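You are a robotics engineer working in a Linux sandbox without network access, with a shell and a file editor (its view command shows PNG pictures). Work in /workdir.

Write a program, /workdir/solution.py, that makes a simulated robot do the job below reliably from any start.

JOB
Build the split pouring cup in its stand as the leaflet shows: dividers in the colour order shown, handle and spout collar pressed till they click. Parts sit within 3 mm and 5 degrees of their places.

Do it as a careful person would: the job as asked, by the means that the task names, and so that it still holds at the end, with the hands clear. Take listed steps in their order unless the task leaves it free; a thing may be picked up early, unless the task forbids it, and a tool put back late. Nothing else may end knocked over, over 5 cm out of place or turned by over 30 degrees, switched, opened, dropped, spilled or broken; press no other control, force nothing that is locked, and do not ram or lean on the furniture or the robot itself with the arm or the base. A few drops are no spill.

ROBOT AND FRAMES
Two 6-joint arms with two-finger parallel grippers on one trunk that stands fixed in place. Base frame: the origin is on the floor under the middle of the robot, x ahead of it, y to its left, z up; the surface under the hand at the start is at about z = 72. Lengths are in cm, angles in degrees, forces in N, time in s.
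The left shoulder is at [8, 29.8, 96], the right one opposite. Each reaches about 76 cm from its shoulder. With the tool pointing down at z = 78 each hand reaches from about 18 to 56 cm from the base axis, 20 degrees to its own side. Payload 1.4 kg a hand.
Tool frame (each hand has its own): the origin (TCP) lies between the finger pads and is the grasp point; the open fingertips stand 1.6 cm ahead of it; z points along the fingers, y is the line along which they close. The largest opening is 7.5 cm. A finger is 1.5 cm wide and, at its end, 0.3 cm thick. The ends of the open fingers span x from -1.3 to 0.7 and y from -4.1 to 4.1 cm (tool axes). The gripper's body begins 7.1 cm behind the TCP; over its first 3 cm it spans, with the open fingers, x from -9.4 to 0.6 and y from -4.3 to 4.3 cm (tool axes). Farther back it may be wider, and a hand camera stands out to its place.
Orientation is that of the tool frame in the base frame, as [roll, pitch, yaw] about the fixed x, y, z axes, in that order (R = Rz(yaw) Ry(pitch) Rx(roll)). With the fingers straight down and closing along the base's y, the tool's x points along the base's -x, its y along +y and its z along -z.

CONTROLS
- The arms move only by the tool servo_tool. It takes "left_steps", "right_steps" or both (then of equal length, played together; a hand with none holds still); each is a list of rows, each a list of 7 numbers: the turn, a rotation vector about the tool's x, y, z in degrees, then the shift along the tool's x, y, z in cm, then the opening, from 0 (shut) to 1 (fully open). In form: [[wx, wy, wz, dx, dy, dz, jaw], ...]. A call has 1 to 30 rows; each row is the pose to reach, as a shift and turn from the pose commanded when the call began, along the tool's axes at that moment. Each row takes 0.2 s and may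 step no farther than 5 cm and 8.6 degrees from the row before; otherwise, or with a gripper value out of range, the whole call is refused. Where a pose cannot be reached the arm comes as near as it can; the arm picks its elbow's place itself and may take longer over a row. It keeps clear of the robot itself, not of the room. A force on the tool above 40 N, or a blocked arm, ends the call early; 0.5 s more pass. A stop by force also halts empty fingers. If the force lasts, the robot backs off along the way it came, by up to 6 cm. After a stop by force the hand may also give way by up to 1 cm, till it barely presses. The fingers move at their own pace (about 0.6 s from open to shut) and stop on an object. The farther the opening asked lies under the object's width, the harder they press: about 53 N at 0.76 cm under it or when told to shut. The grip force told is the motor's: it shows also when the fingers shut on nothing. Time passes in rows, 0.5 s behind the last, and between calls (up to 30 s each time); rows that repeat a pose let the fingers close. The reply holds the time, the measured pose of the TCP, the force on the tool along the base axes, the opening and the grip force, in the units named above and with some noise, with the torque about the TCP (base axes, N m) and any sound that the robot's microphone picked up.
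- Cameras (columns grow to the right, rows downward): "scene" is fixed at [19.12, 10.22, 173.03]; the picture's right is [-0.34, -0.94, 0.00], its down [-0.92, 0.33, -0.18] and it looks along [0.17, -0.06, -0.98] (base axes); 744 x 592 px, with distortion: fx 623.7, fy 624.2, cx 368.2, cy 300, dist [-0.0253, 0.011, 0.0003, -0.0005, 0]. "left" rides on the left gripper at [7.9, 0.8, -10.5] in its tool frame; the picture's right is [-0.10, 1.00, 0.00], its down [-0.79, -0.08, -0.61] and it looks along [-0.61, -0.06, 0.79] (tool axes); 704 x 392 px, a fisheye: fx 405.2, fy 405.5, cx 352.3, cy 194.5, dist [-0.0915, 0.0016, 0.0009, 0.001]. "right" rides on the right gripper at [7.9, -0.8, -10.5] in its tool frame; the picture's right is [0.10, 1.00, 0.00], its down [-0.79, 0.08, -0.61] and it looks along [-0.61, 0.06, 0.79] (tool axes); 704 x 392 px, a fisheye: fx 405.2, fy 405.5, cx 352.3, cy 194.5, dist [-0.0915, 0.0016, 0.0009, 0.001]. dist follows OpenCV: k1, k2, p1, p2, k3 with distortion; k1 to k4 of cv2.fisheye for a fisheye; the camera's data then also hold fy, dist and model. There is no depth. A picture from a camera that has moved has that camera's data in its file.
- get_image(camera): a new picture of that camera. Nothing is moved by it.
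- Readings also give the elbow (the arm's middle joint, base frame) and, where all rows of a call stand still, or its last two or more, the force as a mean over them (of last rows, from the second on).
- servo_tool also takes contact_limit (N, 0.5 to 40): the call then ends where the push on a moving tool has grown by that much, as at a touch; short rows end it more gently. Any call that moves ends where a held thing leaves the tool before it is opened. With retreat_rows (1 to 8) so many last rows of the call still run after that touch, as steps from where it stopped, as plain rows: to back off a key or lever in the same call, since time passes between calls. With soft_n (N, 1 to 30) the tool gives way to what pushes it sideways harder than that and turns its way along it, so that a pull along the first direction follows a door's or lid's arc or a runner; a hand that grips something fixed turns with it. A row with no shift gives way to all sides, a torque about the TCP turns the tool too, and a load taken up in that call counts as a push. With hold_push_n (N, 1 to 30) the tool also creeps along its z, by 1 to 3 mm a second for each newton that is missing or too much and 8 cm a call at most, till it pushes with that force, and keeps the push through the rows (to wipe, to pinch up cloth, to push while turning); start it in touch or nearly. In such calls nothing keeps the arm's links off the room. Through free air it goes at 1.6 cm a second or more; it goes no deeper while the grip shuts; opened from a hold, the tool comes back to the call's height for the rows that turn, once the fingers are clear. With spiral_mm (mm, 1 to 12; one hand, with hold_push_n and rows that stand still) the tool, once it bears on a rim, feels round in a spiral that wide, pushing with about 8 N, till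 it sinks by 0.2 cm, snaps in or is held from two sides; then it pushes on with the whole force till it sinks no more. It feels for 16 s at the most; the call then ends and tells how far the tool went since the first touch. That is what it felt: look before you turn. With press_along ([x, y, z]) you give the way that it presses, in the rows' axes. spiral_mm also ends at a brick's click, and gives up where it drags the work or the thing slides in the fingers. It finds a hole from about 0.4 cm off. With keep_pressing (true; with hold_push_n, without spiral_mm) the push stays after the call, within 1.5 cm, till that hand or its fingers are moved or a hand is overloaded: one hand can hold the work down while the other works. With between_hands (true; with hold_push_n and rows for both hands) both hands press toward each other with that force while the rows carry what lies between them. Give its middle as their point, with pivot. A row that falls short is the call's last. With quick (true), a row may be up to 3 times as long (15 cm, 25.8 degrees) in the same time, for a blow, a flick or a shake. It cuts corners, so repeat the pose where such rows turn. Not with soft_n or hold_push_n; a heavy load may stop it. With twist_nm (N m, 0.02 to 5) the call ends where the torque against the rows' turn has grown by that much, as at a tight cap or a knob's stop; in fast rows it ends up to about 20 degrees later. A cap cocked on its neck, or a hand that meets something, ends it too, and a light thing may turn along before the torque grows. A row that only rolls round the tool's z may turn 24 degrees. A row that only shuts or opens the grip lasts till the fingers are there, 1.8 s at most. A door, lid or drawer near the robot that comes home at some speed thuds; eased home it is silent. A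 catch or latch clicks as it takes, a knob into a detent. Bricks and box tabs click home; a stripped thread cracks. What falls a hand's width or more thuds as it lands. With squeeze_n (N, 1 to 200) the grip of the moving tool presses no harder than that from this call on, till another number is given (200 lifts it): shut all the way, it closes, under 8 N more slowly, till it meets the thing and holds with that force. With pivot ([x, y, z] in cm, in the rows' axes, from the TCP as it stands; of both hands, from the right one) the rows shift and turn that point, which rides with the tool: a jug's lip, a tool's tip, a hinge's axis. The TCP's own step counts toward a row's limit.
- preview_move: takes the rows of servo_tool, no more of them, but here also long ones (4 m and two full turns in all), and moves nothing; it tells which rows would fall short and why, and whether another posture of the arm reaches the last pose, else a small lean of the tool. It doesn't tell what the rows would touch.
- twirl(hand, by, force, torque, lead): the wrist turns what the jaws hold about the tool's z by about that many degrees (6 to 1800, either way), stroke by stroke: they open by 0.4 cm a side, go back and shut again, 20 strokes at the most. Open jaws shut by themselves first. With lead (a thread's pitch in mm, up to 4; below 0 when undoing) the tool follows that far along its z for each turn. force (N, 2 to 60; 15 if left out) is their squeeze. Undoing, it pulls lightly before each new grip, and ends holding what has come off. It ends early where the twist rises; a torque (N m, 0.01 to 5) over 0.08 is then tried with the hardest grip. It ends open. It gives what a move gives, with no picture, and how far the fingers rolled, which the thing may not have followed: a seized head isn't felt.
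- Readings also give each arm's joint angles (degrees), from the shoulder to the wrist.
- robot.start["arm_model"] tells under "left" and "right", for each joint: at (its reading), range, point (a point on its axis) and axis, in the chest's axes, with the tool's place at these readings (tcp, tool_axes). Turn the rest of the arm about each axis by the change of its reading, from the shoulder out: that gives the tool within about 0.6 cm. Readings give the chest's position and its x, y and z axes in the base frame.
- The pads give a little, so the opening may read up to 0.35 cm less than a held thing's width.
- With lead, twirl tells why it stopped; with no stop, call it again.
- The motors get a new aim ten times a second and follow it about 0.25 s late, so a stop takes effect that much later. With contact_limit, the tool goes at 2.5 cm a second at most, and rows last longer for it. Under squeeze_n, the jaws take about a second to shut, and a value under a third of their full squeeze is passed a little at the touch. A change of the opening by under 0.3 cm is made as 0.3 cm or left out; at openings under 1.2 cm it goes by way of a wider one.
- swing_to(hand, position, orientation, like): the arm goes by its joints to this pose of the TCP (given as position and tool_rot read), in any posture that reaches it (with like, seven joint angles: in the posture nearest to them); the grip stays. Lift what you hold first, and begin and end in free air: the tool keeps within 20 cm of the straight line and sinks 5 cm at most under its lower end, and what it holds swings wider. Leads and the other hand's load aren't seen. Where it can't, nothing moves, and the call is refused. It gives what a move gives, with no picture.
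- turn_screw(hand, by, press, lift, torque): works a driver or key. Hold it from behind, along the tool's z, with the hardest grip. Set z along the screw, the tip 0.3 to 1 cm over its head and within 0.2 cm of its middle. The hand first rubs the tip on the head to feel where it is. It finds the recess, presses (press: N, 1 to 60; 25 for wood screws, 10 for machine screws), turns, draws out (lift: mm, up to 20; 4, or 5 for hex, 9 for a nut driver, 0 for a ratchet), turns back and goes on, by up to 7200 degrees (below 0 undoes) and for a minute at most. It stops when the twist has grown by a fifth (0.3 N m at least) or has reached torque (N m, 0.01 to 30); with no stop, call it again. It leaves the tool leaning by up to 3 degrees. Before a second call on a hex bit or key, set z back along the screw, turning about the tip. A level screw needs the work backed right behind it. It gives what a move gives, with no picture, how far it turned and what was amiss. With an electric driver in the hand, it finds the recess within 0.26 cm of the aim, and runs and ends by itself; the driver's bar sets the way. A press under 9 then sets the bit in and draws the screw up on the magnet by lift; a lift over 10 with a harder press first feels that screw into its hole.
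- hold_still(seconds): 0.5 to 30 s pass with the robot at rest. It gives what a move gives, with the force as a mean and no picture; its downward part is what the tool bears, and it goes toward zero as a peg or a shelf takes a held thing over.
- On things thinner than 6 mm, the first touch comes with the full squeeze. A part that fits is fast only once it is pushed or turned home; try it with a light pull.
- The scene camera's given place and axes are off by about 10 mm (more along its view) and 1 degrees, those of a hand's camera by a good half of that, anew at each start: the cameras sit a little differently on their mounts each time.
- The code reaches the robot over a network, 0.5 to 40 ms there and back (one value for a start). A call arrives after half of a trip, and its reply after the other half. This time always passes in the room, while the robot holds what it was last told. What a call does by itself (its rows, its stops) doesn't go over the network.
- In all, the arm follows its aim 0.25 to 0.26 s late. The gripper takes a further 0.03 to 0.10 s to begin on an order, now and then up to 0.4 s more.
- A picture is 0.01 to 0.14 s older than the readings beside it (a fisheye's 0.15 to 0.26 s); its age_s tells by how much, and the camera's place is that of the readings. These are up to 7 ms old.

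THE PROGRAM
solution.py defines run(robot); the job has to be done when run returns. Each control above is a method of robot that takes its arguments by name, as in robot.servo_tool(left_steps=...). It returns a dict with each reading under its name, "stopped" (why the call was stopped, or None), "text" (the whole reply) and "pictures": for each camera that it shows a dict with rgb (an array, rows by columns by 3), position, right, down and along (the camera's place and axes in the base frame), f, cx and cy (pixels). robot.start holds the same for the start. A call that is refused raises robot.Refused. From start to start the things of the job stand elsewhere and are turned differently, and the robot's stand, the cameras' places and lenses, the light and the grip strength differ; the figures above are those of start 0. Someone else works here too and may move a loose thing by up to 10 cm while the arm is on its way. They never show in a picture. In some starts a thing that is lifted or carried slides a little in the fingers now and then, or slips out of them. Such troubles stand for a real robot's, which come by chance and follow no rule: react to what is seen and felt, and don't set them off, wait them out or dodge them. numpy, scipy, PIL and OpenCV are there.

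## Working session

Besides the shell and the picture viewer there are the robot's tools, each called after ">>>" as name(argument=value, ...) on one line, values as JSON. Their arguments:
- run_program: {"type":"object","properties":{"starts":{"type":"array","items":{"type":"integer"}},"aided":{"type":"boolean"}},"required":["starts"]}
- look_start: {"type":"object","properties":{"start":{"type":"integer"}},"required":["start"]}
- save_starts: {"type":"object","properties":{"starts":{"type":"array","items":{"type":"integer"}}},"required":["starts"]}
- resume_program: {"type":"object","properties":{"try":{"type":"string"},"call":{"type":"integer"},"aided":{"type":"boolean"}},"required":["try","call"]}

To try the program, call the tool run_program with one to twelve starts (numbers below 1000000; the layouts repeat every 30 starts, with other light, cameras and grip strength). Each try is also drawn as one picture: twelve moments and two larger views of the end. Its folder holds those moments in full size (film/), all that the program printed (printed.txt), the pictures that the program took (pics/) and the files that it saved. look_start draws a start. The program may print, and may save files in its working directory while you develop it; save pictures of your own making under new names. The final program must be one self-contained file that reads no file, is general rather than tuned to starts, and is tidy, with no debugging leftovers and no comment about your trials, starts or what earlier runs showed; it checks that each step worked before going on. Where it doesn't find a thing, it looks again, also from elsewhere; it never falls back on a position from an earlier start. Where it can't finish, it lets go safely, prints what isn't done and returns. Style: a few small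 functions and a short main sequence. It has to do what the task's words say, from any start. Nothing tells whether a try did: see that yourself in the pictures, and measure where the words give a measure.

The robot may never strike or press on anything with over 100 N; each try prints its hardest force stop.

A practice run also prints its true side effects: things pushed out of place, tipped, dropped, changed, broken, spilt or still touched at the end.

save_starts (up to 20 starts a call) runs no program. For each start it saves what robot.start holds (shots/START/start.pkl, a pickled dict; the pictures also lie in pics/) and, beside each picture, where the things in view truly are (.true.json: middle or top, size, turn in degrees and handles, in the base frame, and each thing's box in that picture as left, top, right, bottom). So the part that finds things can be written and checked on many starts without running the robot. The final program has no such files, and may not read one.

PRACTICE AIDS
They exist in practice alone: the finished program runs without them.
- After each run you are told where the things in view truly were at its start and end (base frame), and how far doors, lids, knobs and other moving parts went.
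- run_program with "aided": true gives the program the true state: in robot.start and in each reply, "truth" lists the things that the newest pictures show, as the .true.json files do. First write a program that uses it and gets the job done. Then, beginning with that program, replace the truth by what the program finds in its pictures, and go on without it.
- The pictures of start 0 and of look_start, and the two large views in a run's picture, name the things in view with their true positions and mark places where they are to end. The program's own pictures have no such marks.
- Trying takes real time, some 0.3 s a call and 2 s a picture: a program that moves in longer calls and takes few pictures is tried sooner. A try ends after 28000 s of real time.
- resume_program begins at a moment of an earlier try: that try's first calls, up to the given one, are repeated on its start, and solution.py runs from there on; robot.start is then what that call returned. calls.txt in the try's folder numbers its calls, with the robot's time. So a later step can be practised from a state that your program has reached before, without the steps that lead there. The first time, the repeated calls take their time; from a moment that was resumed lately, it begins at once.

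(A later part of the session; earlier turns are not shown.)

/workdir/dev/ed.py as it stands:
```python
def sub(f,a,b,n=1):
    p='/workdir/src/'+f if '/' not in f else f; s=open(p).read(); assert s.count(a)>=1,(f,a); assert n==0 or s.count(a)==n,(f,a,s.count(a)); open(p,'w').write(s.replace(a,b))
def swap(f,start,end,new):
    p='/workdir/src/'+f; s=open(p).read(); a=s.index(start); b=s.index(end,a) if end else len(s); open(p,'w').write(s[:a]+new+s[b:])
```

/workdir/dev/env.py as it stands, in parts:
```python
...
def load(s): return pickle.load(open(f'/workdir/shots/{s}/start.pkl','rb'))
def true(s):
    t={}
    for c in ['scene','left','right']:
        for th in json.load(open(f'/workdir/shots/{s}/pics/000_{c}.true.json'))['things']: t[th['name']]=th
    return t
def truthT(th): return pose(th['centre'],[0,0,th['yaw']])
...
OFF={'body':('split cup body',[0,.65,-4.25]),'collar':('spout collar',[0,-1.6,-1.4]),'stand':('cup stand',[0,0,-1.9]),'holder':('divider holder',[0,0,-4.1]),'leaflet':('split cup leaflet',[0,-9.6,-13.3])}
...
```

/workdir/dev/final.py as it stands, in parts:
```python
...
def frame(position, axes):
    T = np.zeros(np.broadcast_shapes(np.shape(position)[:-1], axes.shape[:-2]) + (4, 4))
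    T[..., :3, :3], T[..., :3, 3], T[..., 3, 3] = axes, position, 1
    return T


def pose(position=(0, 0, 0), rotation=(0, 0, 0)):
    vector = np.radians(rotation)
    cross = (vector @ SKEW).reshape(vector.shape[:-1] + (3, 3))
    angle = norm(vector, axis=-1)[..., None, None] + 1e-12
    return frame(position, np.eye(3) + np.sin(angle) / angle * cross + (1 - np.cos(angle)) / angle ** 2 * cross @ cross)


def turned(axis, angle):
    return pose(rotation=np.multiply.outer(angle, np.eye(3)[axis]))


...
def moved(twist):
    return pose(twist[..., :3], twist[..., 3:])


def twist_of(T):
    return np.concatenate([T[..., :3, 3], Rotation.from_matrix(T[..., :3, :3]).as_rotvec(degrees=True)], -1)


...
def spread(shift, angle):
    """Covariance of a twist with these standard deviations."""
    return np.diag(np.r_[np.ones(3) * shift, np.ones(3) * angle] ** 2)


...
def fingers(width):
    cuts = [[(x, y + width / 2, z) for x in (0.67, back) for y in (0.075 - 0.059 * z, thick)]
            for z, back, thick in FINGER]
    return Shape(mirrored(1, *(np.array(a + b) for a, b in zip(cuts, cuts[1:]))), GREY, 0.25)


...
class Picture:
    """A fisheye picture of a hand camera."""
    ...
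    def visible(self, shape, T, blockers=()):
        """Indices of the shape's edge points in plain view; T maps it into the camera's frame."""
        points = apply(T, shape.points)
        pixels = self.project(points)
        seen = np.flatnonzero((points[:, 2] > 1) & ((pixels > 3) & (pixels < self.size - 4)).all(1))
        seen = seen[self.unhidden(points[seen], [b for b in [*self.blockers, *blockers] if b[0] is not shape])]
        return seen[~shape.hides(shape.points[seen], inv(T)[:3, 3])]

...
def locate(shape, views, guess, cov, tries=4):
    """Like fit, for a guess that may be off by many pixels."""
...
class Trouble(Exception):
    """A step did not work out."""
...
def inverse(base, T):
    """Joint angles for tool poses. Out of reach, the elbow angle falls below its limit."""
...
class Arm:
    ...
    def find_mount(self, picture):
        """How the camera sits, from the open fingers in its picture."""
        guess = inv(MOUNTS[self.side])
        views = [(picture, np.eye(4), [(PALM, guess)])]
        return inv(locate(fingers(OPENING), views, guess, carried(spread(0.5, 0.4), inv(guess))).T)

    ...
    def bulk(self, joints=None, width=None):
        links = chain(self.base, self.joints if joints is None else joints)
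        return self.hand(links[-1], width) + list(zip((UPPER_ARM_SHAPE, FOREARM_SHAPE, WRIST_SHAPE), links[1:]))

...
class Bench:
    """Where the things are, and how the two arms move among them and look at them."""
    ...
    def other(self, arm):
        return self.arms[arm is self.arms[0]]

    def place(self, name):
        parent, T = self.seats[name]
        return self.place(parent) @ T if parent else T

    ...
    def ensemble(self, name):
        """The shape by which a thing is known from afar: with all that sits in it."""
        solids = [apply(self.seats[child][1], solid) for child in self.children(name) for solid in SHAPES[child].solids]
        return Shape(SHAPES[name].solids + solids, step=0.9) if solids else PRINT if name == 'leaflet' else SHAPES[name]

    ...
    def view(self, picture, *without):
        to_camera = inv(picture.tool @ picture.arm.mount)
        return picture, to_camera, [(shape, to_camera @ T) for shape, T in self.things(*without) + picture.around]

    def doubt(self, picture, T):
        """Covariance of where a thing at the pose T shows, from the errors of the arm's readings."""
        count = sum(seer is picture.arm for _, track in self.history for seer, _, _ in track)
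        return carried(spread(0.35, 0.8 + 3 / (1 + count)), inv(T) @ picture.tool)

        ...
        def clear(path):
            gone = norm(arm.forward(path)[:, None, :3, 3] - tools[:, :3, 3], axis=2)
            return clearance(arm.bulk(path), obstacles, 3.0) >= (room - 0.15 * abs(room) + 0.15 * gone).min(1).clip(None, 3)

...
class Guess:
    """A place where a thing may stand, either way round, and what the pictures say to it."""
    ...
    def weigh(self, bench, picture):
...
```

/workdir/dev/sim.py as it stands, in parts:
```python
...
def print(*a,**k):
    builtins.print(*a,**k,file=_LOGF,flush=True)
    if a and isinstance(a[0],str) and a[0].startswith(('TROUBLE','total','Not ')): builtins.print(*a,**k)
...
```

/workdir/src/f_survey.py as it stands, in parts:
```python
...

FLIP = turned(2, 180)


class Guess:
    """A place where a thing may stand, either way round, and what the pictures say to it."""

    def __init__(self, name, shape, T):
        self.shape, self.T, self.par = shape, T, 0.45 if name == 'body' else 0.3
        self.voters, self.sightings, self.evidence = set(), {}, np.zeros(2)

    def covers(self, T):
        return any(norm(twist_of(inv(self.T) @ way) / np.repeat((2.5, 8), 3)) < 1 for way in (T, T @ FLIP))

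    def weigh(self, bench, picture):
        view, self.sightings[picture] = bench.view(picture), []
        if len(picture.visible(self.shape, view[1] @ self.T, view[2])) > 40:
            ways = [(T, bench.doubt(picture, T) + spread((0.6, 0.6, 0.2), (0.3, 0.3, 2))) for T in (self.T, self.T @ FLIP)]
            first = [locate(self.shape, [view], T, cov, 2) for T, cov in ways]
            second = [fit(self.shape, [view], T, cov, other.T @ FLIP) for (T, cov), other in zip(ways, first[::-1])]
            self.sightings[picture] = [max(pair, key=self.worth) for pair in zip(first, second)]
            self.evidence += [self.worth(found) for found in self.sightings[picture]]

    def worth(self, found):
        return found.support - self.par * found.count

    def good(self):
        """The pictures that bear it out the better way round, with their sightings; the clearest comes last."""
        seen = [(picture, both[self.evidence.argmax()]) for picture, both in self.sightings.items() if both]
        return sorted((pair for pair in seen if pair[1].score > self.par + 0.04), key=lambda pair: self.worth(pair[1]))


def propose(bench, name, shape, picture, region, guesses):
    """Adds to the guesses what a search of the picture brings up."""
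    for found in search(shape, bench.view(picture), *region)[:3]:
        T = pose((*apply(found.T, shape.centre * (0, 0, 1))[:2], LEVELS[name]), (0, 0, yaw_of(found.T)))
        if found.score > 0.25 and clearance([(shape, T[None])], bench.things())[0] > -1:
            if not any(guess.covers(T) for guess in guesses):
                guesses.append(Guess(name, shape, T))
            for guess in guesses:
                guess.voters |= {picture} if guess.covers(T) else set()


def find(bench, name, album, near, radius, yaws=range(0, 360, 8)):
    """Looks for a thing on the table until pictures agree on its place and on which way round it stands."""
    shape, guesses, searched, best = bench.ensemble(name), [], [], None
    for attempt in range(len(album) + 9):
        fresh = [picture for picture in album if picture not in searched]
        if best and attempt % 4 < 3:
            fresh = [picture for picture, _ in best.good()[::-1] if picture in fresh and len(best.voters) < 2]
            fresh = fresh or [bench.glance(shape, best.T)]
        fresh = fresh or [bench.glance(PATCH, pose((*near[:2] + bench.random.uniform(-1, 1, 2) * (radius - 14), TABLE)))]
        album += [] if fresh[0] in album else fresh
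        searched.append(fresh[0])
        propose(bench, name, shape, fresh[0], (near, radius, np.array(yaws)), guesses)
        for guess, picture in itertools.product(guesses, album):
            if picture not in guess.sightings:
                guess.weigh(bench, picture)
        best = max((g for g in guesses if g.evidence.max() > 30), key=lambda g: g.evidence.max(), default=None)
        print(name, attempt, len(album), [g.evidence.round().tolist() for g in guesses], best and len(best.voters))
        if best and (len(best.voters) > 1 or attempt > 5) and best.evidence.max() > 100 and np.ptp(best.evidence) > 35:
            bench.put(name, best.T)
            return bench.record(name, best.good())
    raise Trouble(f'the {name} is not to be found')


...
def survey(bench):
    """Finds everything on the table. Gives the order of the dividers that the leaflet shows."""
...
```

```bash
cd /workdir; cat > dev/album.py <<'E'
exec(open('/workdir/dev/env.py').read())
import re
def cam(d): return frame(d['position'],Rotation.from_matrix(np.array([d['right'],d['down'],d['along']]).T).as_matrix())
_s=load(0); NOM={h:inv(frame(_s[h+'_position'],Rotation.from_euler('xyz',_s[h+'_tool_rot'],degrees=True).as_matrix()))@cam(_s['pictures'][h]) for h in('left','right')}
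def album(run,extra=0):
    D='/workdir/runs/'+run; b=Bench.__new__(Bench); b.arms=[]; b.seats={};b.tracks={};b.history=[];b.furniture=list(FURNITURE);b.unseen=[];b.refound=None;b.random=np.random.default_rng(0)
    for side in ('left','right'):
        a=Arm.__new__(Arm); a.side=side; a.base=np.array([6,30 if side=='left' else -30,96]); a.offsets=np.zeros(6); a.held=None; a.width=1.; a.reading=REST*1.; b.arms.append(a)
    P=[]
    for k,f in enumerate([f for f in sorted(glob.glob(D+'/pics/*.png')) if 'scene' not in f][:8+extra]):
        d=json.load(open(f[:-3]+'json')); d['rgb']=cv2.imread(f)[...,::-1]; a=b.arms['right' in f.split('/')[-1]]
        a.reading=inverse(a.base,cam(d)@inv(NOM[a.side])); p=Picture(d,a); p.tag=f.split('/')[-1][:-4]
        if k<2: a.mount=a.find_mount(Picture(d,a))
        p.blockers=[(fingers(7.5 if k<2 else 1.),inv(a.mount)),(PALM,inv(a.mount))]; p.around=b.other(a).bulk() if k>1 else []; P.append(p)
        if k==1:
            for a in b.arms: a.reading=REST*1.
    s=int(run.split('start')[1])%30; t=true(s); W={n:truthT(t[k])@pose(o) for n,(k,o) in OFF.items() if k in t}
    for l in open(D+'/log.txt'):
        m=re.match(r'found (\w+) \[(.*)\]',l)
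        if m and m.group(1) not in W and run!='053_start172': W[m.group(1)]=moved(np.array(m.group(2).split(),float))
    if run=='053_start172' and 'leaflet' not in W: W['leaflet']=pose((65.9,-13.5,72),(0,0,-130))
    return b,P[2:8]+P[:2],P[8:],W
RUNS=[d.split('/')[-1] for d in sorted(glob.glob('/workdir/runs/04[67]_*')+glob.glob('/workdir/runs/053_*'))]
E
cat > dev/t_flip.py <<'E'
exec(open('/workdir/dev/album.py').read())
for run in RUNS[int(sys.argv[1])::2]:
    b,P,X,W=album(run,3); s=run[4:]+' '
    for n in ('leaflet','stand'):
        if n not in W: continue
        g=Guess(n,b.ensemble(n),W[n])
        for p in P: g.weigh(b,p)
        F=[v[0] for v in g.sightings.values() if v]; s+='| %s %4d/%4d %.2f min %.2f '%(n[:4],sum(f.support for f in F),sum(f.count for f in F),sum(f.support for f in F)/sum(f.count for f in F),min(f.score for f in F))
    b.put('leaflet',W['leaflet']); g=Guess('body',SHAPES['body'],W['body'])
    for p in P+X: g.weigh(b,p)
    s+='| body '+' '.join('(%d,%d)'%(v[0].support-v[1].support,v[0].count-v[1].count) for v in g.sightings.values() if v)
    print(s,flush=True)
E
export OMP_NUM_THREADS=1; (timeout 560 python dev/t_flip.py 0 > /tmp/f0 2>&1 & timeout 560 python dev/t_flip.py 1 > /tmp/f1 2>&1; wait); cat /tmp/f0 /tmp/f1
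```

```text
start120 | leaf 1076/1658 0.65 min 0.53 | stan 2084/3799 0.55 min 0.45 | body (-5,-63) (31,63) (-6,-64) (41,64) (-6,-64) (36,64) (-3,-64) (16,19) (44,63) (6,-14) (-33,-70)
start124 | leaf 1064/1626 0.65 min 0.60 | stan 1143/2419 0.47 min 0.37 | body (-3,-64) (11,-30) (-3,-63) (12,-8) (-4,-51) (-2,-19) (7,-43) (-5,-57) (6,-47)
start127 | leaf 1073/1612 0.67 min 0.58 | stan 1858/3310 0.56 min 0.47 | body (33,74) (38,22) (33,64) (25,32) (31,62) (6,8) (31,63) (39,62) (29,62) (43,60)
start134 | leaf  960/1566 0.61 min 0.39 | stan 1488/3057 0.49 min 0.37 | body (36,63) (33,17) (38,65) (23,8) (39,64) (1,12) (29,63) (39,62) (-35,-70) (0,1)
start136 | leaf 1421/2294 0.62 min 0.55 | stan 1601/3098 0.52 min 0.40 | body (-5,-63) (26,23) (-6,-64) (30,39) (-10,-65) (-4,-18) (12,13) (41,55) (4,-4) (-45,-104)
start138 | leaf 1010/1589 0.64 min 0.50 | stan 1347/2729 0.49 min 0.42 | body (0,-30) (38,62) (17,-22) (37,61) (11,-30) (32,29) (29,-18) (-5,-31) (1,-48)
start140 | leaf  863/1355 0.64 min 0.53 | stan 1555/3018 0.52 min 0.41 | body (-9,-62) (21,16) (-9,-64) (23,22) (-6,-59) (23,47) (-9,-64) (35,48) (-1,-14) (-7,-32)
start143 | leaf 1439/2118 0.68 min 0.62 | stan 1891/3040 0.62 min 0.51 | body (41,64) (5,9) (35,58) (0,0) (0,0) (39,62) (35,43) (36,46) (46,62) (46,66)
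start147 | leaf 1212/1755 0.69 min 0.56 | stan 1396/2523 0.55 min 0.52 | body (-9,-64) (-7,-62) (-10,-54) (-6,-62) (0,-45) (-10,-62) (-3,-62) (13,-32) (-2,-32) (36,38)
start138 | leaf 1032/1570 0.66 min 0.59 | stan 1340/2635 0.51 min 0.46 | body (2,-30) (34,62) (14,-32) (34,62) (23,-17) (40,61) (32,29) (45,59) (11,-16) (-27,-65)
start143 | leaf 1473/2100 0.70 min 0.65 | stan 1956/3277 0.60 min 0.51 | body (38,64) (37,61) (33,56) (34,61) (23,37) (35,43) (34,34) (41,61) (51,57)
start159 | leaf 1216/1824 0.67 min 0.52 | stan 1102/2375 0.46 min 0.41 | body (46,62) (28,65) (47,66) (28,22) (33,63) (52,160) (29,63) (35,51) (35,61)
start161 | leaf  844/1251 0.68 min 0.40 | stan 1256/2795 0.45 min 0.21 | body (0,0) (31,63) (24,110) (43,71) (27,43) (30,65) (27,48) (68,35) (6,32) (-9,-1)
start173 | leaf 1191/1809 0.66 min 0.59 | stan 1502/3116 0.48 min 0.40 | body (31,62) (28,61) (26,63) (-2,12) (40,64) (39,68) (25,62) (22,51) (35,57)
start122 | leaf  860/1403 0.61 min 0.55 | stan 1401/3081 0.46 min 0.32 | body (33,62) (40,63) (37,63) (27,65) (34,63) (12,18) (32,62) (30,45) (1,39)
start126 | leaf 1053/1699 0.62 min 0.51 | stan 1613/3138 0.51 min 0.34 | body (36,61) (0,-22) (32,63) (0,0) (39,62) (5,31) (19,28) (44,63) (27,55) (4,36)
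start133 | leaf  794/1765 0.45 min 0.23 | stan 1485/3677 0.40 min 0.32 | body (20,33) (18,-9) (44,63) (-1,-23) (40,63) (-3,-21) (36,61) (43,62) (43,69) (26,-40)
start135 | leaf 1267/1889 0.67 min 0.58 | stan 1852/2987 0.62 min 0.53 | body (-7,-63) (16,-8) (0,-63) (8,-11) (-5,-40) (-3,-62) (12,-15) (8,-50) (-2,-72)
start137 | leaf 1437/2080 0.69 min 0.62 | stan 1363/2563 0.53 min 0.43 | body (39,63) (24,22) (34,32) (12,-27) (40,63) (2,0) (44,39) (31,56) (3,38)
start139 | leaf  810/1356 0.60 min 0.46 | stan 1596/2842 0.56 min 0.29 | body (-7,-62) (41,41) (-10,-63) (11,-9) (-4,-63) (10,43) (-6,-46) (25,34) (-2,-50) (-4,-45)
start141 | leaf  968/1500 0.65 min 0.60 | stan 1443/2604 0.55 min 0.51 | body (-1,-17) (-8,-39) (-7,-71) (7,-32) (-8,-73) (0,-4) (14,-24) (39,61)
start144 | leaf 1402/2159 0.65 min 0.52 | stan 1475/2690 0.55 min 0.48 | body (33,24) (14,64) (25,8) (0,0) (42,56) (0,0) (4,-49) (-2,-28) (-2,-61)
start149 | leaf 1177/1825 0.65 min 0.57 | stan 1675/3130 0.54 min 0.29 | body (-2,-24) (-7,-62) (-10,-65) (-8,-65) (-12,-64) (0,0) (-8,-70) (18,-8) (-7,-61) (-7,-49)
start141 | leaf 1073/1577 0.68 min 0.63 | stan 1250/2122 0.59 min 0.51 | body (0,-10) (-6,-62) (0,0) (-8,-71) (4,-41) (-7,-63) (0,-4) (29,57) (45,61) (-6,-62)
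start147 | leaf  829/1261 0.66 min 0.54 | stan 1472/2804 0.53 min 0.43 | body (-7,-64) (-9,-67) (-9,-65) (-6,-61) (-7,-64) (-8,-82) (-3,-62) (35,54) (41,70) (17,17)
start160 | leaf 1202/1776 0.68 min 0.58 | stan 1394/3253 0.43 min 0.22 | body (-5,-62) (0,0) (10,-39) (4,16) (-3,-10) (39,40) (-2,-63) (-4,-61)
start172 | leaf  483/1293 0.37 min 0.27 | stan 1804/3154 0.57 min 0.40 | body (-5,-60) (25,56) (-5,-63) (16,59) (-4,-64) (0,1) (0,0) (26,65) (40,66) (-1,-65) (0,23)
start178 | leaf  863/1291 0.67 min 0.54 | stan 1155/2290 0.50 min 0.31 | body (-3,-29) (13,-30) (0,0) (25,0) (-7,-62) (23,33) (-17,-35) (19,-36) (-4,-51) (0,0)
```

```bash
cd /workdir; python - <<'E'
exec(open('/workdir/dev/ed.py').read())
swap('f_survey.py',"FLIP = ","def propose(",'''FLIP = turned(2, 180)
PARS = {'body': 0.45, 'leaflet': 0.45}  # the score of a fit that says neither yes nor no, if not 0.3


class Guess:
    """A place where a thing may stand, either way round, and what the pictures say to it."""

    def __init__(self, name, shape, T):
        self.shape, self.T, self.par = shape, T, PARS.get(name, 0.3)
        self.voters, self.sightings = set(), {}
        self.totals = np.zeros((2, 2))  # for either way round: the edge points that bear it out, and all in view

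    @property
    def ways(self):
        """How much speaks for either way round."""
        return self.totals @ (1, -0.27)

    @property
    def evidence(self):
        return self.totals[self.ways.argmax()] @ (1, -self.par)

    def covers(self, T):
        return any(norm(twist_of(inv(self.T) @ way) / np.repeat((2.5, 8), 3)) < 1 for way in (T, T @ FLIP))

    def weigh(self, bench, picture):
        view, self.sightings[picture] = bench.view(picture), []
        if len(picture.visible(self.shape, view[1] @ self.T, view[2])) > 40:
            ways = [(T, bench.doubt(picture, T) + spread((0.6, 0.6, 0.2), (0.3, 0.3, 2))) for T in (self.T, self.T @ FLIP)]
            first = [locate(self.shape, [view], T, cov, 2) for T, cov in ways]
            second = [fit(self.shape, [view], T, cov, other.T @ FLIP) for (T, cov), other in zip(ways, first[::-1])]
            self.sightings[picture] = [max(pair, key=self.worth) for pair in zip(first, second)]
            self.totals += [(found.support, found.count) for found in self.sightings[picture]]

    def worth(self, found):
        return found.support - self.par * found.count

    def good(self):
        """The pictures that bear it out the better way round, with their sightings; the clearest comes last."""
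        seen = [(picture, both[self.ways.argmax()]) for picture, both in self.sightings.items() if both]
        return sorted((pair for pair in seen if pair[1].score > self.par + 0.04), key=lambda pair: self.worth(pair[1]))


''')
sub('f_survey.py',"best = max((g for g in guesses if g.evidence.max() > 30), key=lambda g: g.evidence.max(), default=None)","best = max((guess for guess in guesses if guess.evidence > 30), key=lambda guess: guess.evidence, default=None)")
sub('f_survey.py',"[g.evidence.round().tolist() for g in guesses], best and len(best.voters))","[round(g.evidence) for g in guesses], best and (len(best.voters), round(np.ptp(best.ways))))")
sub('f_survey.py',"best.evidence.max() > 100 and np.ptp(best.evidence) > 35","best.evidence > 100 and np.ptp(best.ways) > 30")
E
cat > dev/t_surv.py <<'E'
exec(open('/workdir/dev/album.py').read())
import builtins
OUT=[]
def print(*a,**k): OUT.append(' '.join(map(str,a)))
_f=find
def find(b,n,album,*a):
    k=len(OUT); _f(b,n,album,*a); e=twist_of(inv(W[n])@b.place(n)) if n in W else np.zeros(6)
    RES.append('%s %d %s%s'%(n[:4],len(OUT)-k,OUT[-1].split(' ',3)[3].split('] ')[1],' WRONG %s'%e if norm(e[:2])>3 or abs(e[5])>6 else ''))
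sel=RUNS[int(sys.argv[1])::2] if sys.argv[1] in '01' else sys.argv[1:]
for run in sel:
    b,P,X,W=album(run,4); RES=[]; OUT.clear(); Q=P[:6]+X
    for a,p in zip(b.arms,P[6:]): a.picture=p; a.swing=a.set_jaw=lambda *a:0
    def nxt(*a,**k):
        if not Q: raise Trouble('out of pictures')
        return Q.pop(0)
    b.peer=b.glance=nxt
    try: r=survey(b)
    except Trouble as t: r=t
    builtins.print(run,*RES,'extra',len(X)-len(Q),'ok' if r==list(ORDER) else r,sep=' | ',flush=True)
    if r!=list(ORDER) or len(sel)<4: builtins.print(*OUT,sep='\n')
E
export OMP_NUM_THREADS=1; (timeout 570 python dev/t_surv.py 053_start172 > /tmp/f0 2>&1 & timeout 570 python dev/t_surv.py 053_start173 046_start133 > /tmp/f1 2>&1; wait); cat /tmp/f0 /tmp/f1 | cut -c1-220
```

```text
053_start172 | hold 5 (2, 346) | extra | 4 | out of pictures
holder 0 8 [-46, -61, -131] None
holder 1 8 [-46, -61, -131, 467, 96] (1, 327)
holder 2 8 [-46, -61, -131, 467, 96, 493] (1, 346)
holder 3 8 [-46, -61, -131, 467, 96, 493, 23] (1, 346)
holder 4 8 [-46, -61, -131, 467, 96, 493, 23, 108] (2, 346)
holder 0 0.39 [0. 0. 0. 0. 0.] 0.0
holder 1 0.43 [0.36 1.   0.98 0.79 1.  ] 1.1522692143917084
leaflet 0 8 [-71, -201] None
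leaflet 1 8 [-71, -201, -34, -55, -12] None
leaflet 2 8 [-71, -201, -34, -55, -12, -361, -274, -260] None
leaflet 3 8 [-71, -201, -34, -55, -12, -361, -274, -260, -183] None
leaflet 4 8 [-71, -201, -34, -55, -12, -361, -274, -260, -183, -75, -61, -162] None
leaflet 5 8 [-71, -201, -34, -55, -12, -361, -274, -260, -183, -75, -61, -162, -1, -103, -194] None
leaflet 6 8 [-71, -201, -34, -55, -12, -361, -274, -260, -183, -75, -61, -162, -1, -103, -194, -83] None
leaflet 7 8 [-71, -201, -34, -55, -12, -361, -274, -260, -183, -75, -61, -162, -1, -103, -194, -83, -358, -222] None
leaflet 8 9 [-71, -201, 33, -93, -18, -380, -291, -262, -181, -71, -61, -162, -36, -177, -271, -83, -397, -223, -72, -159] (2, 524)
leaflet 9 10 [-64, -196, -19, -149, -81, -413, -291, -278, -215, -44, -73, -162, -81, -238, -320, -83, -407, -223, -148, -196, -82, -90, -82] None
leaflet 10 11 [-82, -259, -87, -236, -165, -433, -327, -278, -286, -106, -109, -183, -139, -333, -393, -77, -453, -239, -239, -265, -118, -114, -105, -109, -129] None
leaflet 11 12 [-70, -244, -159, -275, -253, -436, -327, -278, -301, -87, -114, -183, -220, -381, -455, -77, -453, -239, -325, -286, -111, -115, -163, -98, -118, -125, -80, -77] None
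053_start173 | hold 5 (2, 245) | leaf 2 (2, 610) | coll 2 (2, 340) | body 2 (2, 68) | stan 2 (2, 333) | extra | 0 | ok
holder 0 8 [-12, 13] None
holder 1 8 [-12, 13, 322, 325] (1, 245)
holder 2 8 [-12, 13, 322, 325] (1, 245)
holder 3 8 [-12, 13, 322, 325] (1, 245)
holder 4 8 [-12, 13, 322, 325] (2, 245)
holder 0 0.47 [0.99 0.88 0.91 0.89 0.94] 1.7764242425973835
leaflet 0 8 [386, -108, -187] (1, 610)
leaflet 1 8 [386, -108, -187, 85] (2, 610)
collar 0 8 [450] (1, 340)
collar 1 8 [450] (2, 340)
body 0 8 [353] (1, 68)
body 1 8 [353, -98] (2, 68)
stand 0 8 [566, 549] (1, 333)
stand 1 8 [566, 549] (2, 333)
leaflet 0 0.64 [0.43 0.46 0.48 0.48 0.89] 0.6671910993754864
leaflet 1 0.72 [0.82 0.94 1.01 0.99 1.66] 0.9746656529605389
leaflet 2 0.0 [0.82 0.94 1.01 0.99 1.66] 0.9746656529605389
leaflet 3 0.67 [1.52 1.72 1.78 1.76 2.55] 2.14113100245595
046_start133 | hold 2 (2, 332) | leaf 12 (5, 666) | coll 2 (2, 692) | body 2 (2, 182) | stan 3 (2, 403) | extra | 4 | ok
holder 0 8 [508] (1, 332)
holder 1 8 [508, 252] (2, 332)
holder 0 0.47 [0.77 0.96 0.91 0.96 0.94] 1.5191143080592155
leaflet 0 8 [-33, -109, -417] None
leaflet 1 8 [-33, -109, -417, -103, -103, -387] None
leaflet 2 8 [-33, -109, -417, -103, -103, -387, 10, -297] None
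leaflet 3 8 [-33, -109, -417, -103, -103, -387, 10, -297, 21, -129] None
leaflet 4 8 [-33, -109, -417, -103, -103, -387, 10, -297, 21, -129, -187] None
leaflet 5 8 [-33, -109, -417, -103, -103, -387, 10, -297, 21, -129, -187, -208, -190, -143] None
leaflet 6 8 [-33, -109, -417, -103, -103, -387, 10, -297, 21, -129, -187, -208, -190, -143, -382, -246] None
leaflet 7 8 [-33, -109, -417, -103, -103, -387, 10, -297, 21, -129, -187, -208, -190, -143, -382, -246, -358] None
leaflet 8 9 [-44, -108, -427, -164, -159, -387, 66, -301, -26, -188, -218, -258, -244, -184, -428, -282, -486, 72] (1, 461)
leaflet 9 10 [-56, -120, -427, -201, -212, -387, 77, -301, -84, -128, -297, -314, -307, -231, -456, -341, -409, 63, -48, -223] (4, 494)
leaflet 10 11 [-63, -124, -427, -186, -189, -387, 82, -301, -34, -113, -378, -363, -357, -306, -474, -387, -438, 71, -11, -251, -59, -58] (4, 531)
leaflet 11 12 [-28, -105, -498, -294, -285, -424, 132, -312, -102, -187, -432, -379, -343, -262, -543, -482, -630, 122, 32, -320, -125, -80, -309, -288] (5, 666)
collar 0 12 [715] (1, 692)
collar 1 12 [715] (2, 692)
body 0 12 [545, -669, -551] (1, 182)
body 1 12 [545, -669, -551, -626] (2, 182)
stand 0 12 [399, -323, -40] (1, 395)
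stand 1 12 [399, -323, -40, 435, 22, 11] (1, 403)
stand 2 12 [399, -323, -40, 435, 22, 11] (2, 403)
leaflet 0 0.51 [0.59 0.7  0.55 0.   0.  ] 0.0
leaflet 1 0.55 [0.88 1.04 0.87 0.3  0.38] 0.6728243876271947
leaflet 2 0.37 [0.88 1.04 0.87 0.3  0.38] 0.6728243876271947
leaflet 3 0.37 [0.88 1.04 0.87 0.3  0.38] 0.6728243876271947
leaflet 4 0.43 [1.23 1.43 1.26 0.64 0.77] 1.413651706746644
```

```bash
cd /workdir; ls; wc -l src/*.py dev/final.py; cat solution.py; cat dev/build.py; cat dev/sim.py
```

```text
dev
pics
runs
shots
solution.py
src
src_old
src_v2
src_v3
src_v4
src_v5
src_v6
start0
v
   148 src/a_geometry.py
    99 src/b_models.py
   202 src/c_vision.py
   198 src/d_arm.py
   236 src/e_bench.py
   134 src/f_survey.py
   104 src/g_plan.py
   296 src/h_handle.py
  1416 dev/final.py
  2833 total
exec(open('/workdir/dev/sim.py').read())
import glob,re
HEAD='''"""Builds the split pouring cup in its stand.

The hand cameras find the things by fitting their edges, which also calibrates the arms, and read the order of the
dividers from the leaflet. One hand then brings each part, while the other one watches it line up with its seat.
"""
'''
parts=[open(f).read() for f in sorted(glob.glob('/workdir/src/*.py'))]
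s=HEAD+'\n\n'.join(parts)
s=''.join(l for l in s.splitlines(True) if not (l.strip().startswith('print(') and 'Not fitted' not in l))
s=s.replace("        except Trouble as trouble:\n            recover(","        except Trouble:\n            recover(")
open('/workdir/dev/final.py','w').write(s); compile(s,'final','exec'); print(len(s.splitlines()),'lines; longest',max(map(len,s.splitlines())))
exec(open('/workdir/dev/env.py').read())
import builtins,traceback
_LOGF=open('log.txt','w'); _TR=open('trace.txt','w')
def print(*a,**k):
    builtins.print(*a,**k,file=_LOGF,flush=True)
    if a and isinstance(a[0],str) and a[0].startswith(('TROUBLE','total','Not ')): builtins.print(*a,**k)
LOG=[]; VERB=[1]; NAMES={id(v):k for k,v in SHAPES.items()}; PICS=[]; QUIET=[0]
_locate=locate
def locate(shape,views,guess,cov,tries=4):
    f=_locate(shape,views,guess,cov,tries); n=NAMES.get(id(shape))
    if n and not QUIET[0]:
        for p,tc,bl in views:
            k=len(LOG); LOG.append(dict(name=n,data=p.data,T=tc@f.T,guess=tc@guess,cov=cov,own=[(s.solids,T) for s,T in p.blockers],bl=[(s.solids,T) for s,T in bl if s is not shape],score=f.score,nv=len(views)))
            old=p.blockers; p.blockers=old+list(bl); cv2.imwrite('f%03d_%s.jpg'%(k,n),overlay(p,[(shape,tc@f.T)],text='%d %.2f'%(f.support,f.score),m=25)); p.blockers=old
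        if VERB[0]: print('   f%03d <%d> %s %s %d %.2f'%(k,CALLS[0],p.arm.side[0],n,f.support,f.score),twist_of(inv(guess)@f.T))
    return f
_find=find
def find(b,n,*a,**k):
    QUIET[0]+=1
    try: r=_find(b,n,*a,**k); print('found',n,twist_of(b.place(n))); return r
    finally: QUIET[0]-=1
_init=Picture.__init__
def _pinit(self,data,arm): _init(self,data,arm); self.data={k:v for k,v in data.items()}
Picture.__init__=_pinit
CALLS=[0]; TRUTH={}
class Spy:
    def __init__(self,r): self.r=r; self.start=r.start
    def __getattr__(self,n):
        f=getattr(self.r,n)
        if not callable(f) or n=='Refused': return f
        def g(**kw):
            rep=f(**kw); CALLS[0]+=1
            for t in rep.get('truth') or []: TRUTH[t['name']]=t
            txt=rep.get('text','')
            if n=='servo_tool':
                sd='left' if 'left_steps' in kw else 'right'; rows=kw[sd+'_steps']
                builtins.print(CALLS[0],sd[0],len(rows),'t %.1f'%rep['t'],np.array(rep[sd+'_position']),np.array(rep[sd+'_tool_rot']),'w',rep[sd+'_width'],'jaw %.2f'%(rows[-1][6]*7.5),'g',rep[sd+'_grip_force'],'F',rep[sd+'_contact_force'],rep['stopped'] or '',file=_TR,flush=True)
            for l in txt.split('\n'):
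                if not l.startswith(('stops so far','t:','left_','right_','chest','truth','left joints','right joints')) and l.strip() and n!='get_image': print('   <%d>'%CALLS[0],l[:300])
            return rep
        return g
def save(b,tag):
    st=dict(seats=b.seats,calls=CALLS[0],hist=[(n,[(b.arms.index(a),r,s) for a,r,s in t]) for n,t in b.history],
        arms=[{k:v for k,v in a.__dict__.items() if k not in('robot','picture','grasp')}|{'pic':a.picture.data,'gr':getattr(a,'grasp',None) and a.grasp.__dict__} for a in b.arms],
        shapes={k:[(s.solids,T) for s,T in getattr(b,k)] for k in ('furniture','unseen')},
        extra={k:v for k,v in b.__dict__.items() if k not in('arms','seats','history','tracks','robot','furniture','unseen')})
    pickle.dump(st,open('ck%d_%s.pkl'%(CALLS[0],tag),'wb')); print('== checkpoint',tag,'call',CALLS[0],'%.0f s'%(time.time()-T0))
T0=time.time()
def restore(robot,f):
    st=pickle.load(open(f,'rb')); b=Bench.__new__(Bench); b.arms=[]; CALLS[0]=st['calls']
    for d in st['arms']:
        a=Arm.__new__(Arm); a.clicked=False; a.__dict__.update(d); a.robot=robot; a.grasp=Grasp.__new__(Grasp); a.grasp.__dict__.update(d.get('gr') or {'opening':1.4}); a.picture=Picture(d['pic'],a); a.picture.blockers=[(fingers(round(a.width,1)),inv(a.mount)),(PALM,inv(a.mount))]; b.arms.append(a)
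    for k,v in st['shapes'].items(): setattr(b,k,[(Shape(s,step=5 if np.ptp(s[0],axis=0).max()<100 else 400),T) for s,T in v])
    b.refound=None; b.__dict__.update(st['extra']); b.seats=st['seats']; b.history=[(n,[(b.arms[a],r,s) for a,r,s in t]) for n,t in st['hist']]; b.tracks={n:[] for n in b.seats}|{n:t for n,t in b.history if n in b.seats and not b.seats[n][0]}; b.ground=getattr(b,'ground',b.place('stand') if 'stand' in b.seats else None); return b
MOVES=[]
_follow=Arm.follow
def _f(self,path,free=True,extra=0.,**o):
    rec=dict(call=CALLS[0],side=self.side,free=free,goal=path[-1]-self.offsets,before=self.reading,cmd0=self.command,held=self.held,n=len(path),sag=self.sag)
    try: return _follow(self,path,free,extra,**o)
    finally: MOVES.append(rec|dict(cmd=self.command,after=self.reading))
Arm.follow=_f
def dump(): pickle.dump(LOG[-150:],open('log.pkl','wb')); pickle.dump(MOVES,open('moves.pkl','wb'))
_install=install
def install(b,name,*a):
    save(b,name); return _install(b,name,*a)
_run=run
def run(robot):
    try: _run(Spy(robot))
    finally: dump(); print('total %.0f s, %d calls'%(time.time()-T0,CALLS[0]))
_assemble=assemble
def assemble(b,arm,*a):
    save(b,arm.held+'_picked'); return _assemble(b,arm,*a)
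def resume(f,body):
    def run(robot):
        try: body(restore(Spy(robot),'/workdir/runs/'+f))
        finally: dump(); print('total %.0f s, %d calls'%(time.time()-T0,CALLS[0]))
    return run

_recover=recover
def recover(b,*a):
    save(b,'trouble'); return _recover(b,*a)
```

```bash
cd /workdir; cat src/a_*.py src/b_*.py
```

```text
import contextlib
import functools
import itertools

import cv2
import numpy as np
from numpy.linalg import inv, norm
from scipy.optimize import least_squares
from scipy.sparse.csgraph import dijkstra
from scipy.spatial import ConvexHull
from scipy.spatial.transform import Rotation


# ---------------------------------------------------------------- geometry
# Poses are 4x4 matrices. A twist is a shift (cm) and a rotation vector (degrees).

SKEW = np.cross(np.eye(3), np.eye(3)[:, None]).reshape(3, 9)


def frame(position, axes):
    T = np.zeros(np.broadcast_shapes(np.shape(position)[:-1], axes.shape[:-2]) + (4, 4))
    T[..., :3, :3], T[..., :3, 3], T[..., 3, 3] = axes, position, 1
    return T


def pose(position=(0, 0, 0), rotation=(0, 0, 0)):
    vector = np.radians(rotation)
    cross = (vector @ SKEW).reshape(vector.shape[:-1] + (3, 3))
    angle = norm(vector, axis=-1)[..., None, None] + 1e-12
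    return frame(position, np.eye(3) + np.sin(angle) / angle * cross + (1 - np.cos(angle)) / angle ** 2 * cross @ cross)


def turned(axis, angle):
    return pose(rotation=np.multiply.outer(angle, np.eye(3)[axis]))


def raised(height):
    return pose(np.multiply.outer(height, (0, 0, 1)))


def moved(twist):
    return pose(twist[..., :3], twist[..., 3:])


def twist_of(T):
    return np.concatenate([T[..., :3, 3], Rotation.from_matrix(T[..., :3, :3]).as_rotvec(degrees=True)], -1)


def apply(T, points):
    shift = T[:3, 3] if T.ndim == 2 else T[..., None, :3, 3]
    return np.asarray(points, T.dtype) @ T[..., :3, :3].swapaxes(-1, -2) + shift


def yaw_of(T):
    return np.degrees(np.arctan2(T[..., 1, 0] - T[..., 0, 1], T[..., 0, 0] + T[..., 1, 1]))


def upright(T, pivot):
    """The pose T, set level about a point given in its own frame."""
    return pose(apply(T, pivot), (0, 0, yaw_of(T))) @ pose(-pivot)


def between(a, b, shares):
    """Poses along the straight way from a to b."""
    way = np.multiply.outer(shares, twist_of(inv(a) @ b))
    return a @ moved(way)


def unit(v):
    return v / (norm(v, axis=-1, keepdims=True) + 1e-12)


def spread(shift, angle):
    """Covariance of a twist with these standard deviations."""
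    return np.diag(np.r_[np.ones(3) * shift, np.ones(3) * angle] ** 2)


def carried(cov, T):
    """Covariance of a twist, given in the frame that T maps from, in the frame it maps to."""
    A = np.kron(np.eye(2), T[:3, :3])
    A[:3, 3:] = np.radians(np.cross(T[:3, 3], T[:3, :3].T).T)
    return A @ cov @ A.T


def box(x0, x1, y0, y1, z0, z1):
    return np.array(list(itertools.product((x0, x1), (y0, y1), (z0, z1))), float)


def mirrored(axis, *solids):
    return [s * np.where(np.arange(3) == axis, k, 1) for s in solids for k in (1, -1)]


class Shape:
    """A union of convex solids, with points along its edges."""

    def __init__(self, solids, tint=None, step=0.35):
        self.solids, self.tint = solids, tint
        planes, points, ways = [], [], []
        for corners in solids:
            hull = ConvexHull(corners)
            faces = hull.equations
            planes.append(faces[np.unique(faces.round(4) + 0, axis=0, return_index=True)[1]])
            for (i, k), j in np.ndenumerate(hull.neighbors):
                if j > i and faces[i, :3] @ faces[j, :3] < 0.985:
                    a, b = corners[np.delete(hull.simplices[i], k)]
                    n = max(1, round(norm(b - a) / step))
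                    points += [a + (b - a) * (t + 0.5) / n for t in range(n)]
                    ways += [unit(b - a)] * n
        most = max(map(len, planes))
        self.planes = np.array([np.resize(p, (most, 4)) for p in planes], np.float32)
        points, ways = np.array(points), np.array(ways)
        u = unit(np.cross(ways, [0.31, 0.57, 0.76]))
        ring = [np.cos(a) * u + np.sin(a) * np.cross(ways, u) for a in np.arange(24) * np.pi / 12]
        inside = sum(self.distance(points + 0.03 * r) < 1e-5 for r in ring)
        real = (inside != 12) & (inside < 22)
        self.points, self.ways = points[real], ways[real]
        self.corners = np.unique(np.vstack(solids), axis=0)
        self.probes = np.vstack([self.corners, self.points[::max(1, round(1.2 / step))]])
        self.centre = (self.corners.min(0) + self.corners.max(0)) / 2
        self.radius = norm(self.corners - self.centre, axis=1).max()

    def heights(self, points):
        flat = self.planes.reshape(-1, 4)
        values = flat[:, :3] @ np.float32(points).reshape(-1, 3).T + flat[:, 3:]
        return values.reshape(*self.planes.shape[:2], -1)

    def distance(self, points):
        """Lower bound of each point's distance from the shape; negative inside."""
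        return self.heights(points).max(1).min(0)

    def hides(self, points, eye, grow=-0.01):
        a, b = self.heights(points) - grow, self.heights(eye) - grow
        crossing = a / (a - b + 1e-9)
        enter = np.where(a > b, crossing, 0).max(1)
        leave = np.where(a <= b, crossing, 1).min(1)
        return (np.maximum(enter, 0) < np.minimum(leave, 1)).any(0)


def clearance(parts, obstacles, most=5.0):
    """The least distance, up to a bound, of parts from obstacles. Both are (shape, pose); a part has many poses."""
    least = np.full(len(parts[0][1]), most)
    for (shape, places), (other, place) in itertools.product(parts, obstacles):
        relative = np.float32(inv(place) @ places)
        near = np.flatnonzero((other.distance(apply(relative, [shape.centre])) < shape.radius + most) & (least > 0))
        if len(near):
            for a, b, T in ((shape, other, relative[near]), (other, shape, inv(relative[near]))):
                least[near] = np.minimum(least[near], b.distance(apply(T, a.probes)).reshape(len(near), -1).min(1))
    return least
# ---------------------------------------------------------------- shapes (cm)

GREY = (0.0, 0.0)
FINGER = ((1.6, -0.29, 0.34), (0.5, -1.64, 0.52), (-1.2, -3.2, 0.87), (-2.8, -4.63, 1.57),
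          (-4.0, -6.16, 2.08), (-4.91, -8.45, 2.43), (-6.2, -9.4, 2.43))  # z, back, thickness


@functools.lru_cache(None)
def fingers(width):
    cuts = [[(x, y + width / 2, z) for x in (0.67, back) for y in (0.075 - 0.059 * z, thick)]
            for z, back, thick in FINGER]
    return Shape(mirrored(1, *(np.array(a + b) for a, b in zip(cuts, cuts[1:]))), GREY, 0.25)


PALM = Shape([box(-9.4, 0.5, -4.6, 4.6, -10, -5.2)], step=9)
HAND = Shape([box(-9.4, 0.7, -4.7, 4.7, -10.5, -5.6), box(-7.8, -1, -3.4, 3.4, -21, -10.5),
              box(0.7, 7.5, -1.3, 1.3, -12.2, -10.3), box(6.8, 9.8, -2, 2, -12.6, -9.5)], step=2)
UPPER_ARM_SHAPE = Shape([box(-4.5, 4.5, -4.5, 4.5, 8, 30)], step=4)
FOREARM_SHAPE = Shape([box(-4, 4, -4, 4, 8, 29)], step=4)
WRIST_SHAPE = Shape([box(-8.5, 3.5, -3.5, 3.5, -3, 11)], step=4)


def prism(corners, z0, z1):
    return np.array([(x, y, z) for x, y in corners for z in (z0, z1)], float)


def make_body():
    walls = (mirrored(0, box(5.75, 6, -2.7, 2.7, 0.17, 8.5)) + mirrored(1, box(-5.75, 5.75, 2.45, 2.7, 0.17, 8.5))
             + [box(-5.75, 5.75, -2.45, 2.45, 0.17, 0.42)])
    socket = mirrored(0, box(0.88, 1.13, -3.96, -2.7, 4, 6.58)) + [box(-0.88, 0.88, -3.96, -3.71, 4, 6.58)]
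    return Shape(walls + socket, GREY)


def make_collar():
    ring = ([box(-6.25, 6.25, -2.95, -2.73, 0, 2.31), box(-6.25, 6.25, 2.73, 2.95, 0, 1.06)]
            + mirrored(0, box(6.02, 6.25, -2.73, 2.95, 0, 2.31), box(5.74, 6.02, -2.73, 2.73, 0.8, 1.06))
            + mirrored(1, box(-5.74, 5.74, 2.44, 2.73, 0.8, 1.06)))
    wing = np.vstack([prism([(6.25, 2.95), (6.1, 2.77)], 0.8, 2.31), prism([(1.69, 6.1), (1.3, 6.1)], 1.78, 2.79)])
    tray = np.vstack([prism([(6.02, 2.95), (-6.02, 2.95)], 0.8, 1.06), prism([(1.3, 6.1), (-1.3, 6.1)], 1.78, 2.06)])
    return Shape(ring + mirrored(0, wing) + [tray], SLATE)


def bevelled(bevel, *bounds):
    return np.vstack([box(*(bounds + bevel * np.repeat(1 - axis, 2) * np.tile((1, -1), 3))) for axis in np.eye(3)])


def make_handle():
    peg = np.vstack([box(-0.8, 0.8, -0.4, 0.4, 0.3, 2.4), box(-0.62, 0.62, -0.22, 0.22, 0, 0)])
    return Shape([peg, bevelled(0.14, -0.8, 0.8, -4.6, 0.4, 2.4, 3.38),
                  bevelled(0.18, -0.8, 0.8, -4.6, -3.4, -2.6, 2.5)], SLATE, 0.3)


def make_divider(tint):
    plate = np.vstack([box(-0.15, 0.15, -2.35, 2.35, 0.4, 7.9), box(-0.05, 0.05, -1.95, 1.95, 0, 0)])
    return Shape([plate, box(-0.15, 0.15, -1.3, 1.3, 7.9, 9.9)], tint)


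SLATE, WOOD = (-0.19, 0.1), (0.19, -0.27)
TINTS = {'teal': (-1.15, 0.04), 'blue': (-0.7, 0.6), 'red': (1.15, -0.18), 'yellow': (0.2, -1.3), 'purple': (0.34, 0.68)}
SHAPES = {
    'body': make_body(),
    'collar': make_collar(),
    'stand': Shape([box(-7.6, 7.6, -4.26, 4.26, 0, 0.85), box(-6.7, 6.7, 2.83, 3.42, 0.85, 3.9)] + mirrored(
        0, box(6.18, 6.7, -3.38, 2.83, 0.85, 2.3), box(3.54, 6.18, -3.38, -2.84, 0.85, 2.3)), GREY),
    'holder': Shape([box(-11.8, 11.8, -3.6, 3.6, 0, 2.56), box(8.12, 10.48, 1.28, 2.92, 2.56, 8.2)], WOOD),
    'handle': make_handle(),
    'leaflet': Shape([np.array([(x, y, z) for x in (-21, 21) for y, z in ((0, 0), (14, 26.5), (19, 0))])], GREY, 1),
    **{colour: make_divider(tint) for colour, tint in TINTS.items()},
}

SHEET = turned(0, 62)  # the leaflet's face, and on it the outlines of its bolder drawings
PRINT = Shape([apply(SHEET, prism(outline, -0.05, 0)) for outline in (
    [(-19.4, 18.3), (-17.1, 21.3), (-11, 19.5), (-10.5, 17.9), (-12.6, 15.9)],
    [(-8.4, 22.2), (-6.5, 23.2), (-1.5, 21.8), (-1.6, 17.5), (-8.3, 17.5)],
    [(-9.5, 16.3), (-8.3, 17.5), (-1.6, 17.5), (-0.4, 16.8), (-2.5, 14.2)],
    [(-7, 10.6), (-4, 12.2), (-1, 12.4), (2.1, 9.8), (2, 4.8), (-6.8, 5.2)],
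    [(-8.4, 3.9), (-6.8, 5.2), (2, 4.8), (3.4, 4.3), (0.6, 1.2)],
    [(7, 3.8), (7, 10.1), (18.2, 10.1), (18.2, 3.8)],
    [(12.1, 1.1), (13.2, 1.1), (13.2, 3.8), (12.1, 3.8)],
    [(-19.3, 27.3), (7.4, 27.3), (7.4, 29.1), (-19.3, 29.1)])], GREY, 0.8)
SWATCHES = apply(SHEET, [[(3.35 + 0.85 * k, 21.5 - 0.2 * k + up, 0) for up in (-0.6, 0, 0.6)]
                         + [(1.12 * k - 4.5, 10.5 - 0.34 * k + up, 0) for up in (-0.2, 0.2)] for k in range(5)])

TABLE = 72.0
FURNITURE = [(Shape([box(0, 130, -70, 90, -5, 0)], step=200), raised(TABLE)),
             (Shape([box(-17, 16.5, -45, 45, 81.5, 88.5)], step=5), np.eye(4))]  # the table and the robot's chest
GROUND = (-38, -23.5), (15, 11)  # the bare table top, in the frame of the stand
SLOTS = [pose((x, 0, 0.6)) for x in (-9.8, -6.2, -2.6, 1.0, 4.6)]  # in the holder
TAB = np.array([(0, y, z) for y in (-0.7, 0, 0.7) for z in (8.6, 9.4)])  # points on a divider's top
POST = pose((9.3, 2.1, 5.65))
HALF_SPACE = Shape([box(-150, 150, 0, 50, -80, 80)], step=400)
UNSEEN = [(Shape([box(17, 130, -70, 90, 0, 27)], step=200), raised(TABLE))] + [
    (HALF_SPACE, turned(2, heading - 90) @ pose((0, 61, 100))) for heading in (-45, 0, 45)]  # until looked at
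PATCH = Shape([box(x - 1, x + 1, y - 1, y + 1, 0, 6) for x in (-11, 0, 11) for y in (-11, 0, 11)], step=2)
LEVELS = {'stand': TABLE + 0.3, 'holder': TABLE, 'body': TABLE, 'collar': TABLE, 'leaflet': TABLE}
BODY_SEAT, HANDLE_SEAT, COLLAR_SEAT = raised(0.85), pose((0, -3.2, 4.18)), raised(7.7)
ENTRIES = {'body': 1.45, 'handle': 2.4, 'collar': 0.8, **dict.fromkeys(TINTS, 8.08)}  # how far a part goes in
WEIGHTS = {'body': 1.3, 'collar': 0.25}  # N
GROOVES = [pose((1.9 * k, 0, 0.42)) for k in range(-2, 3)]
```

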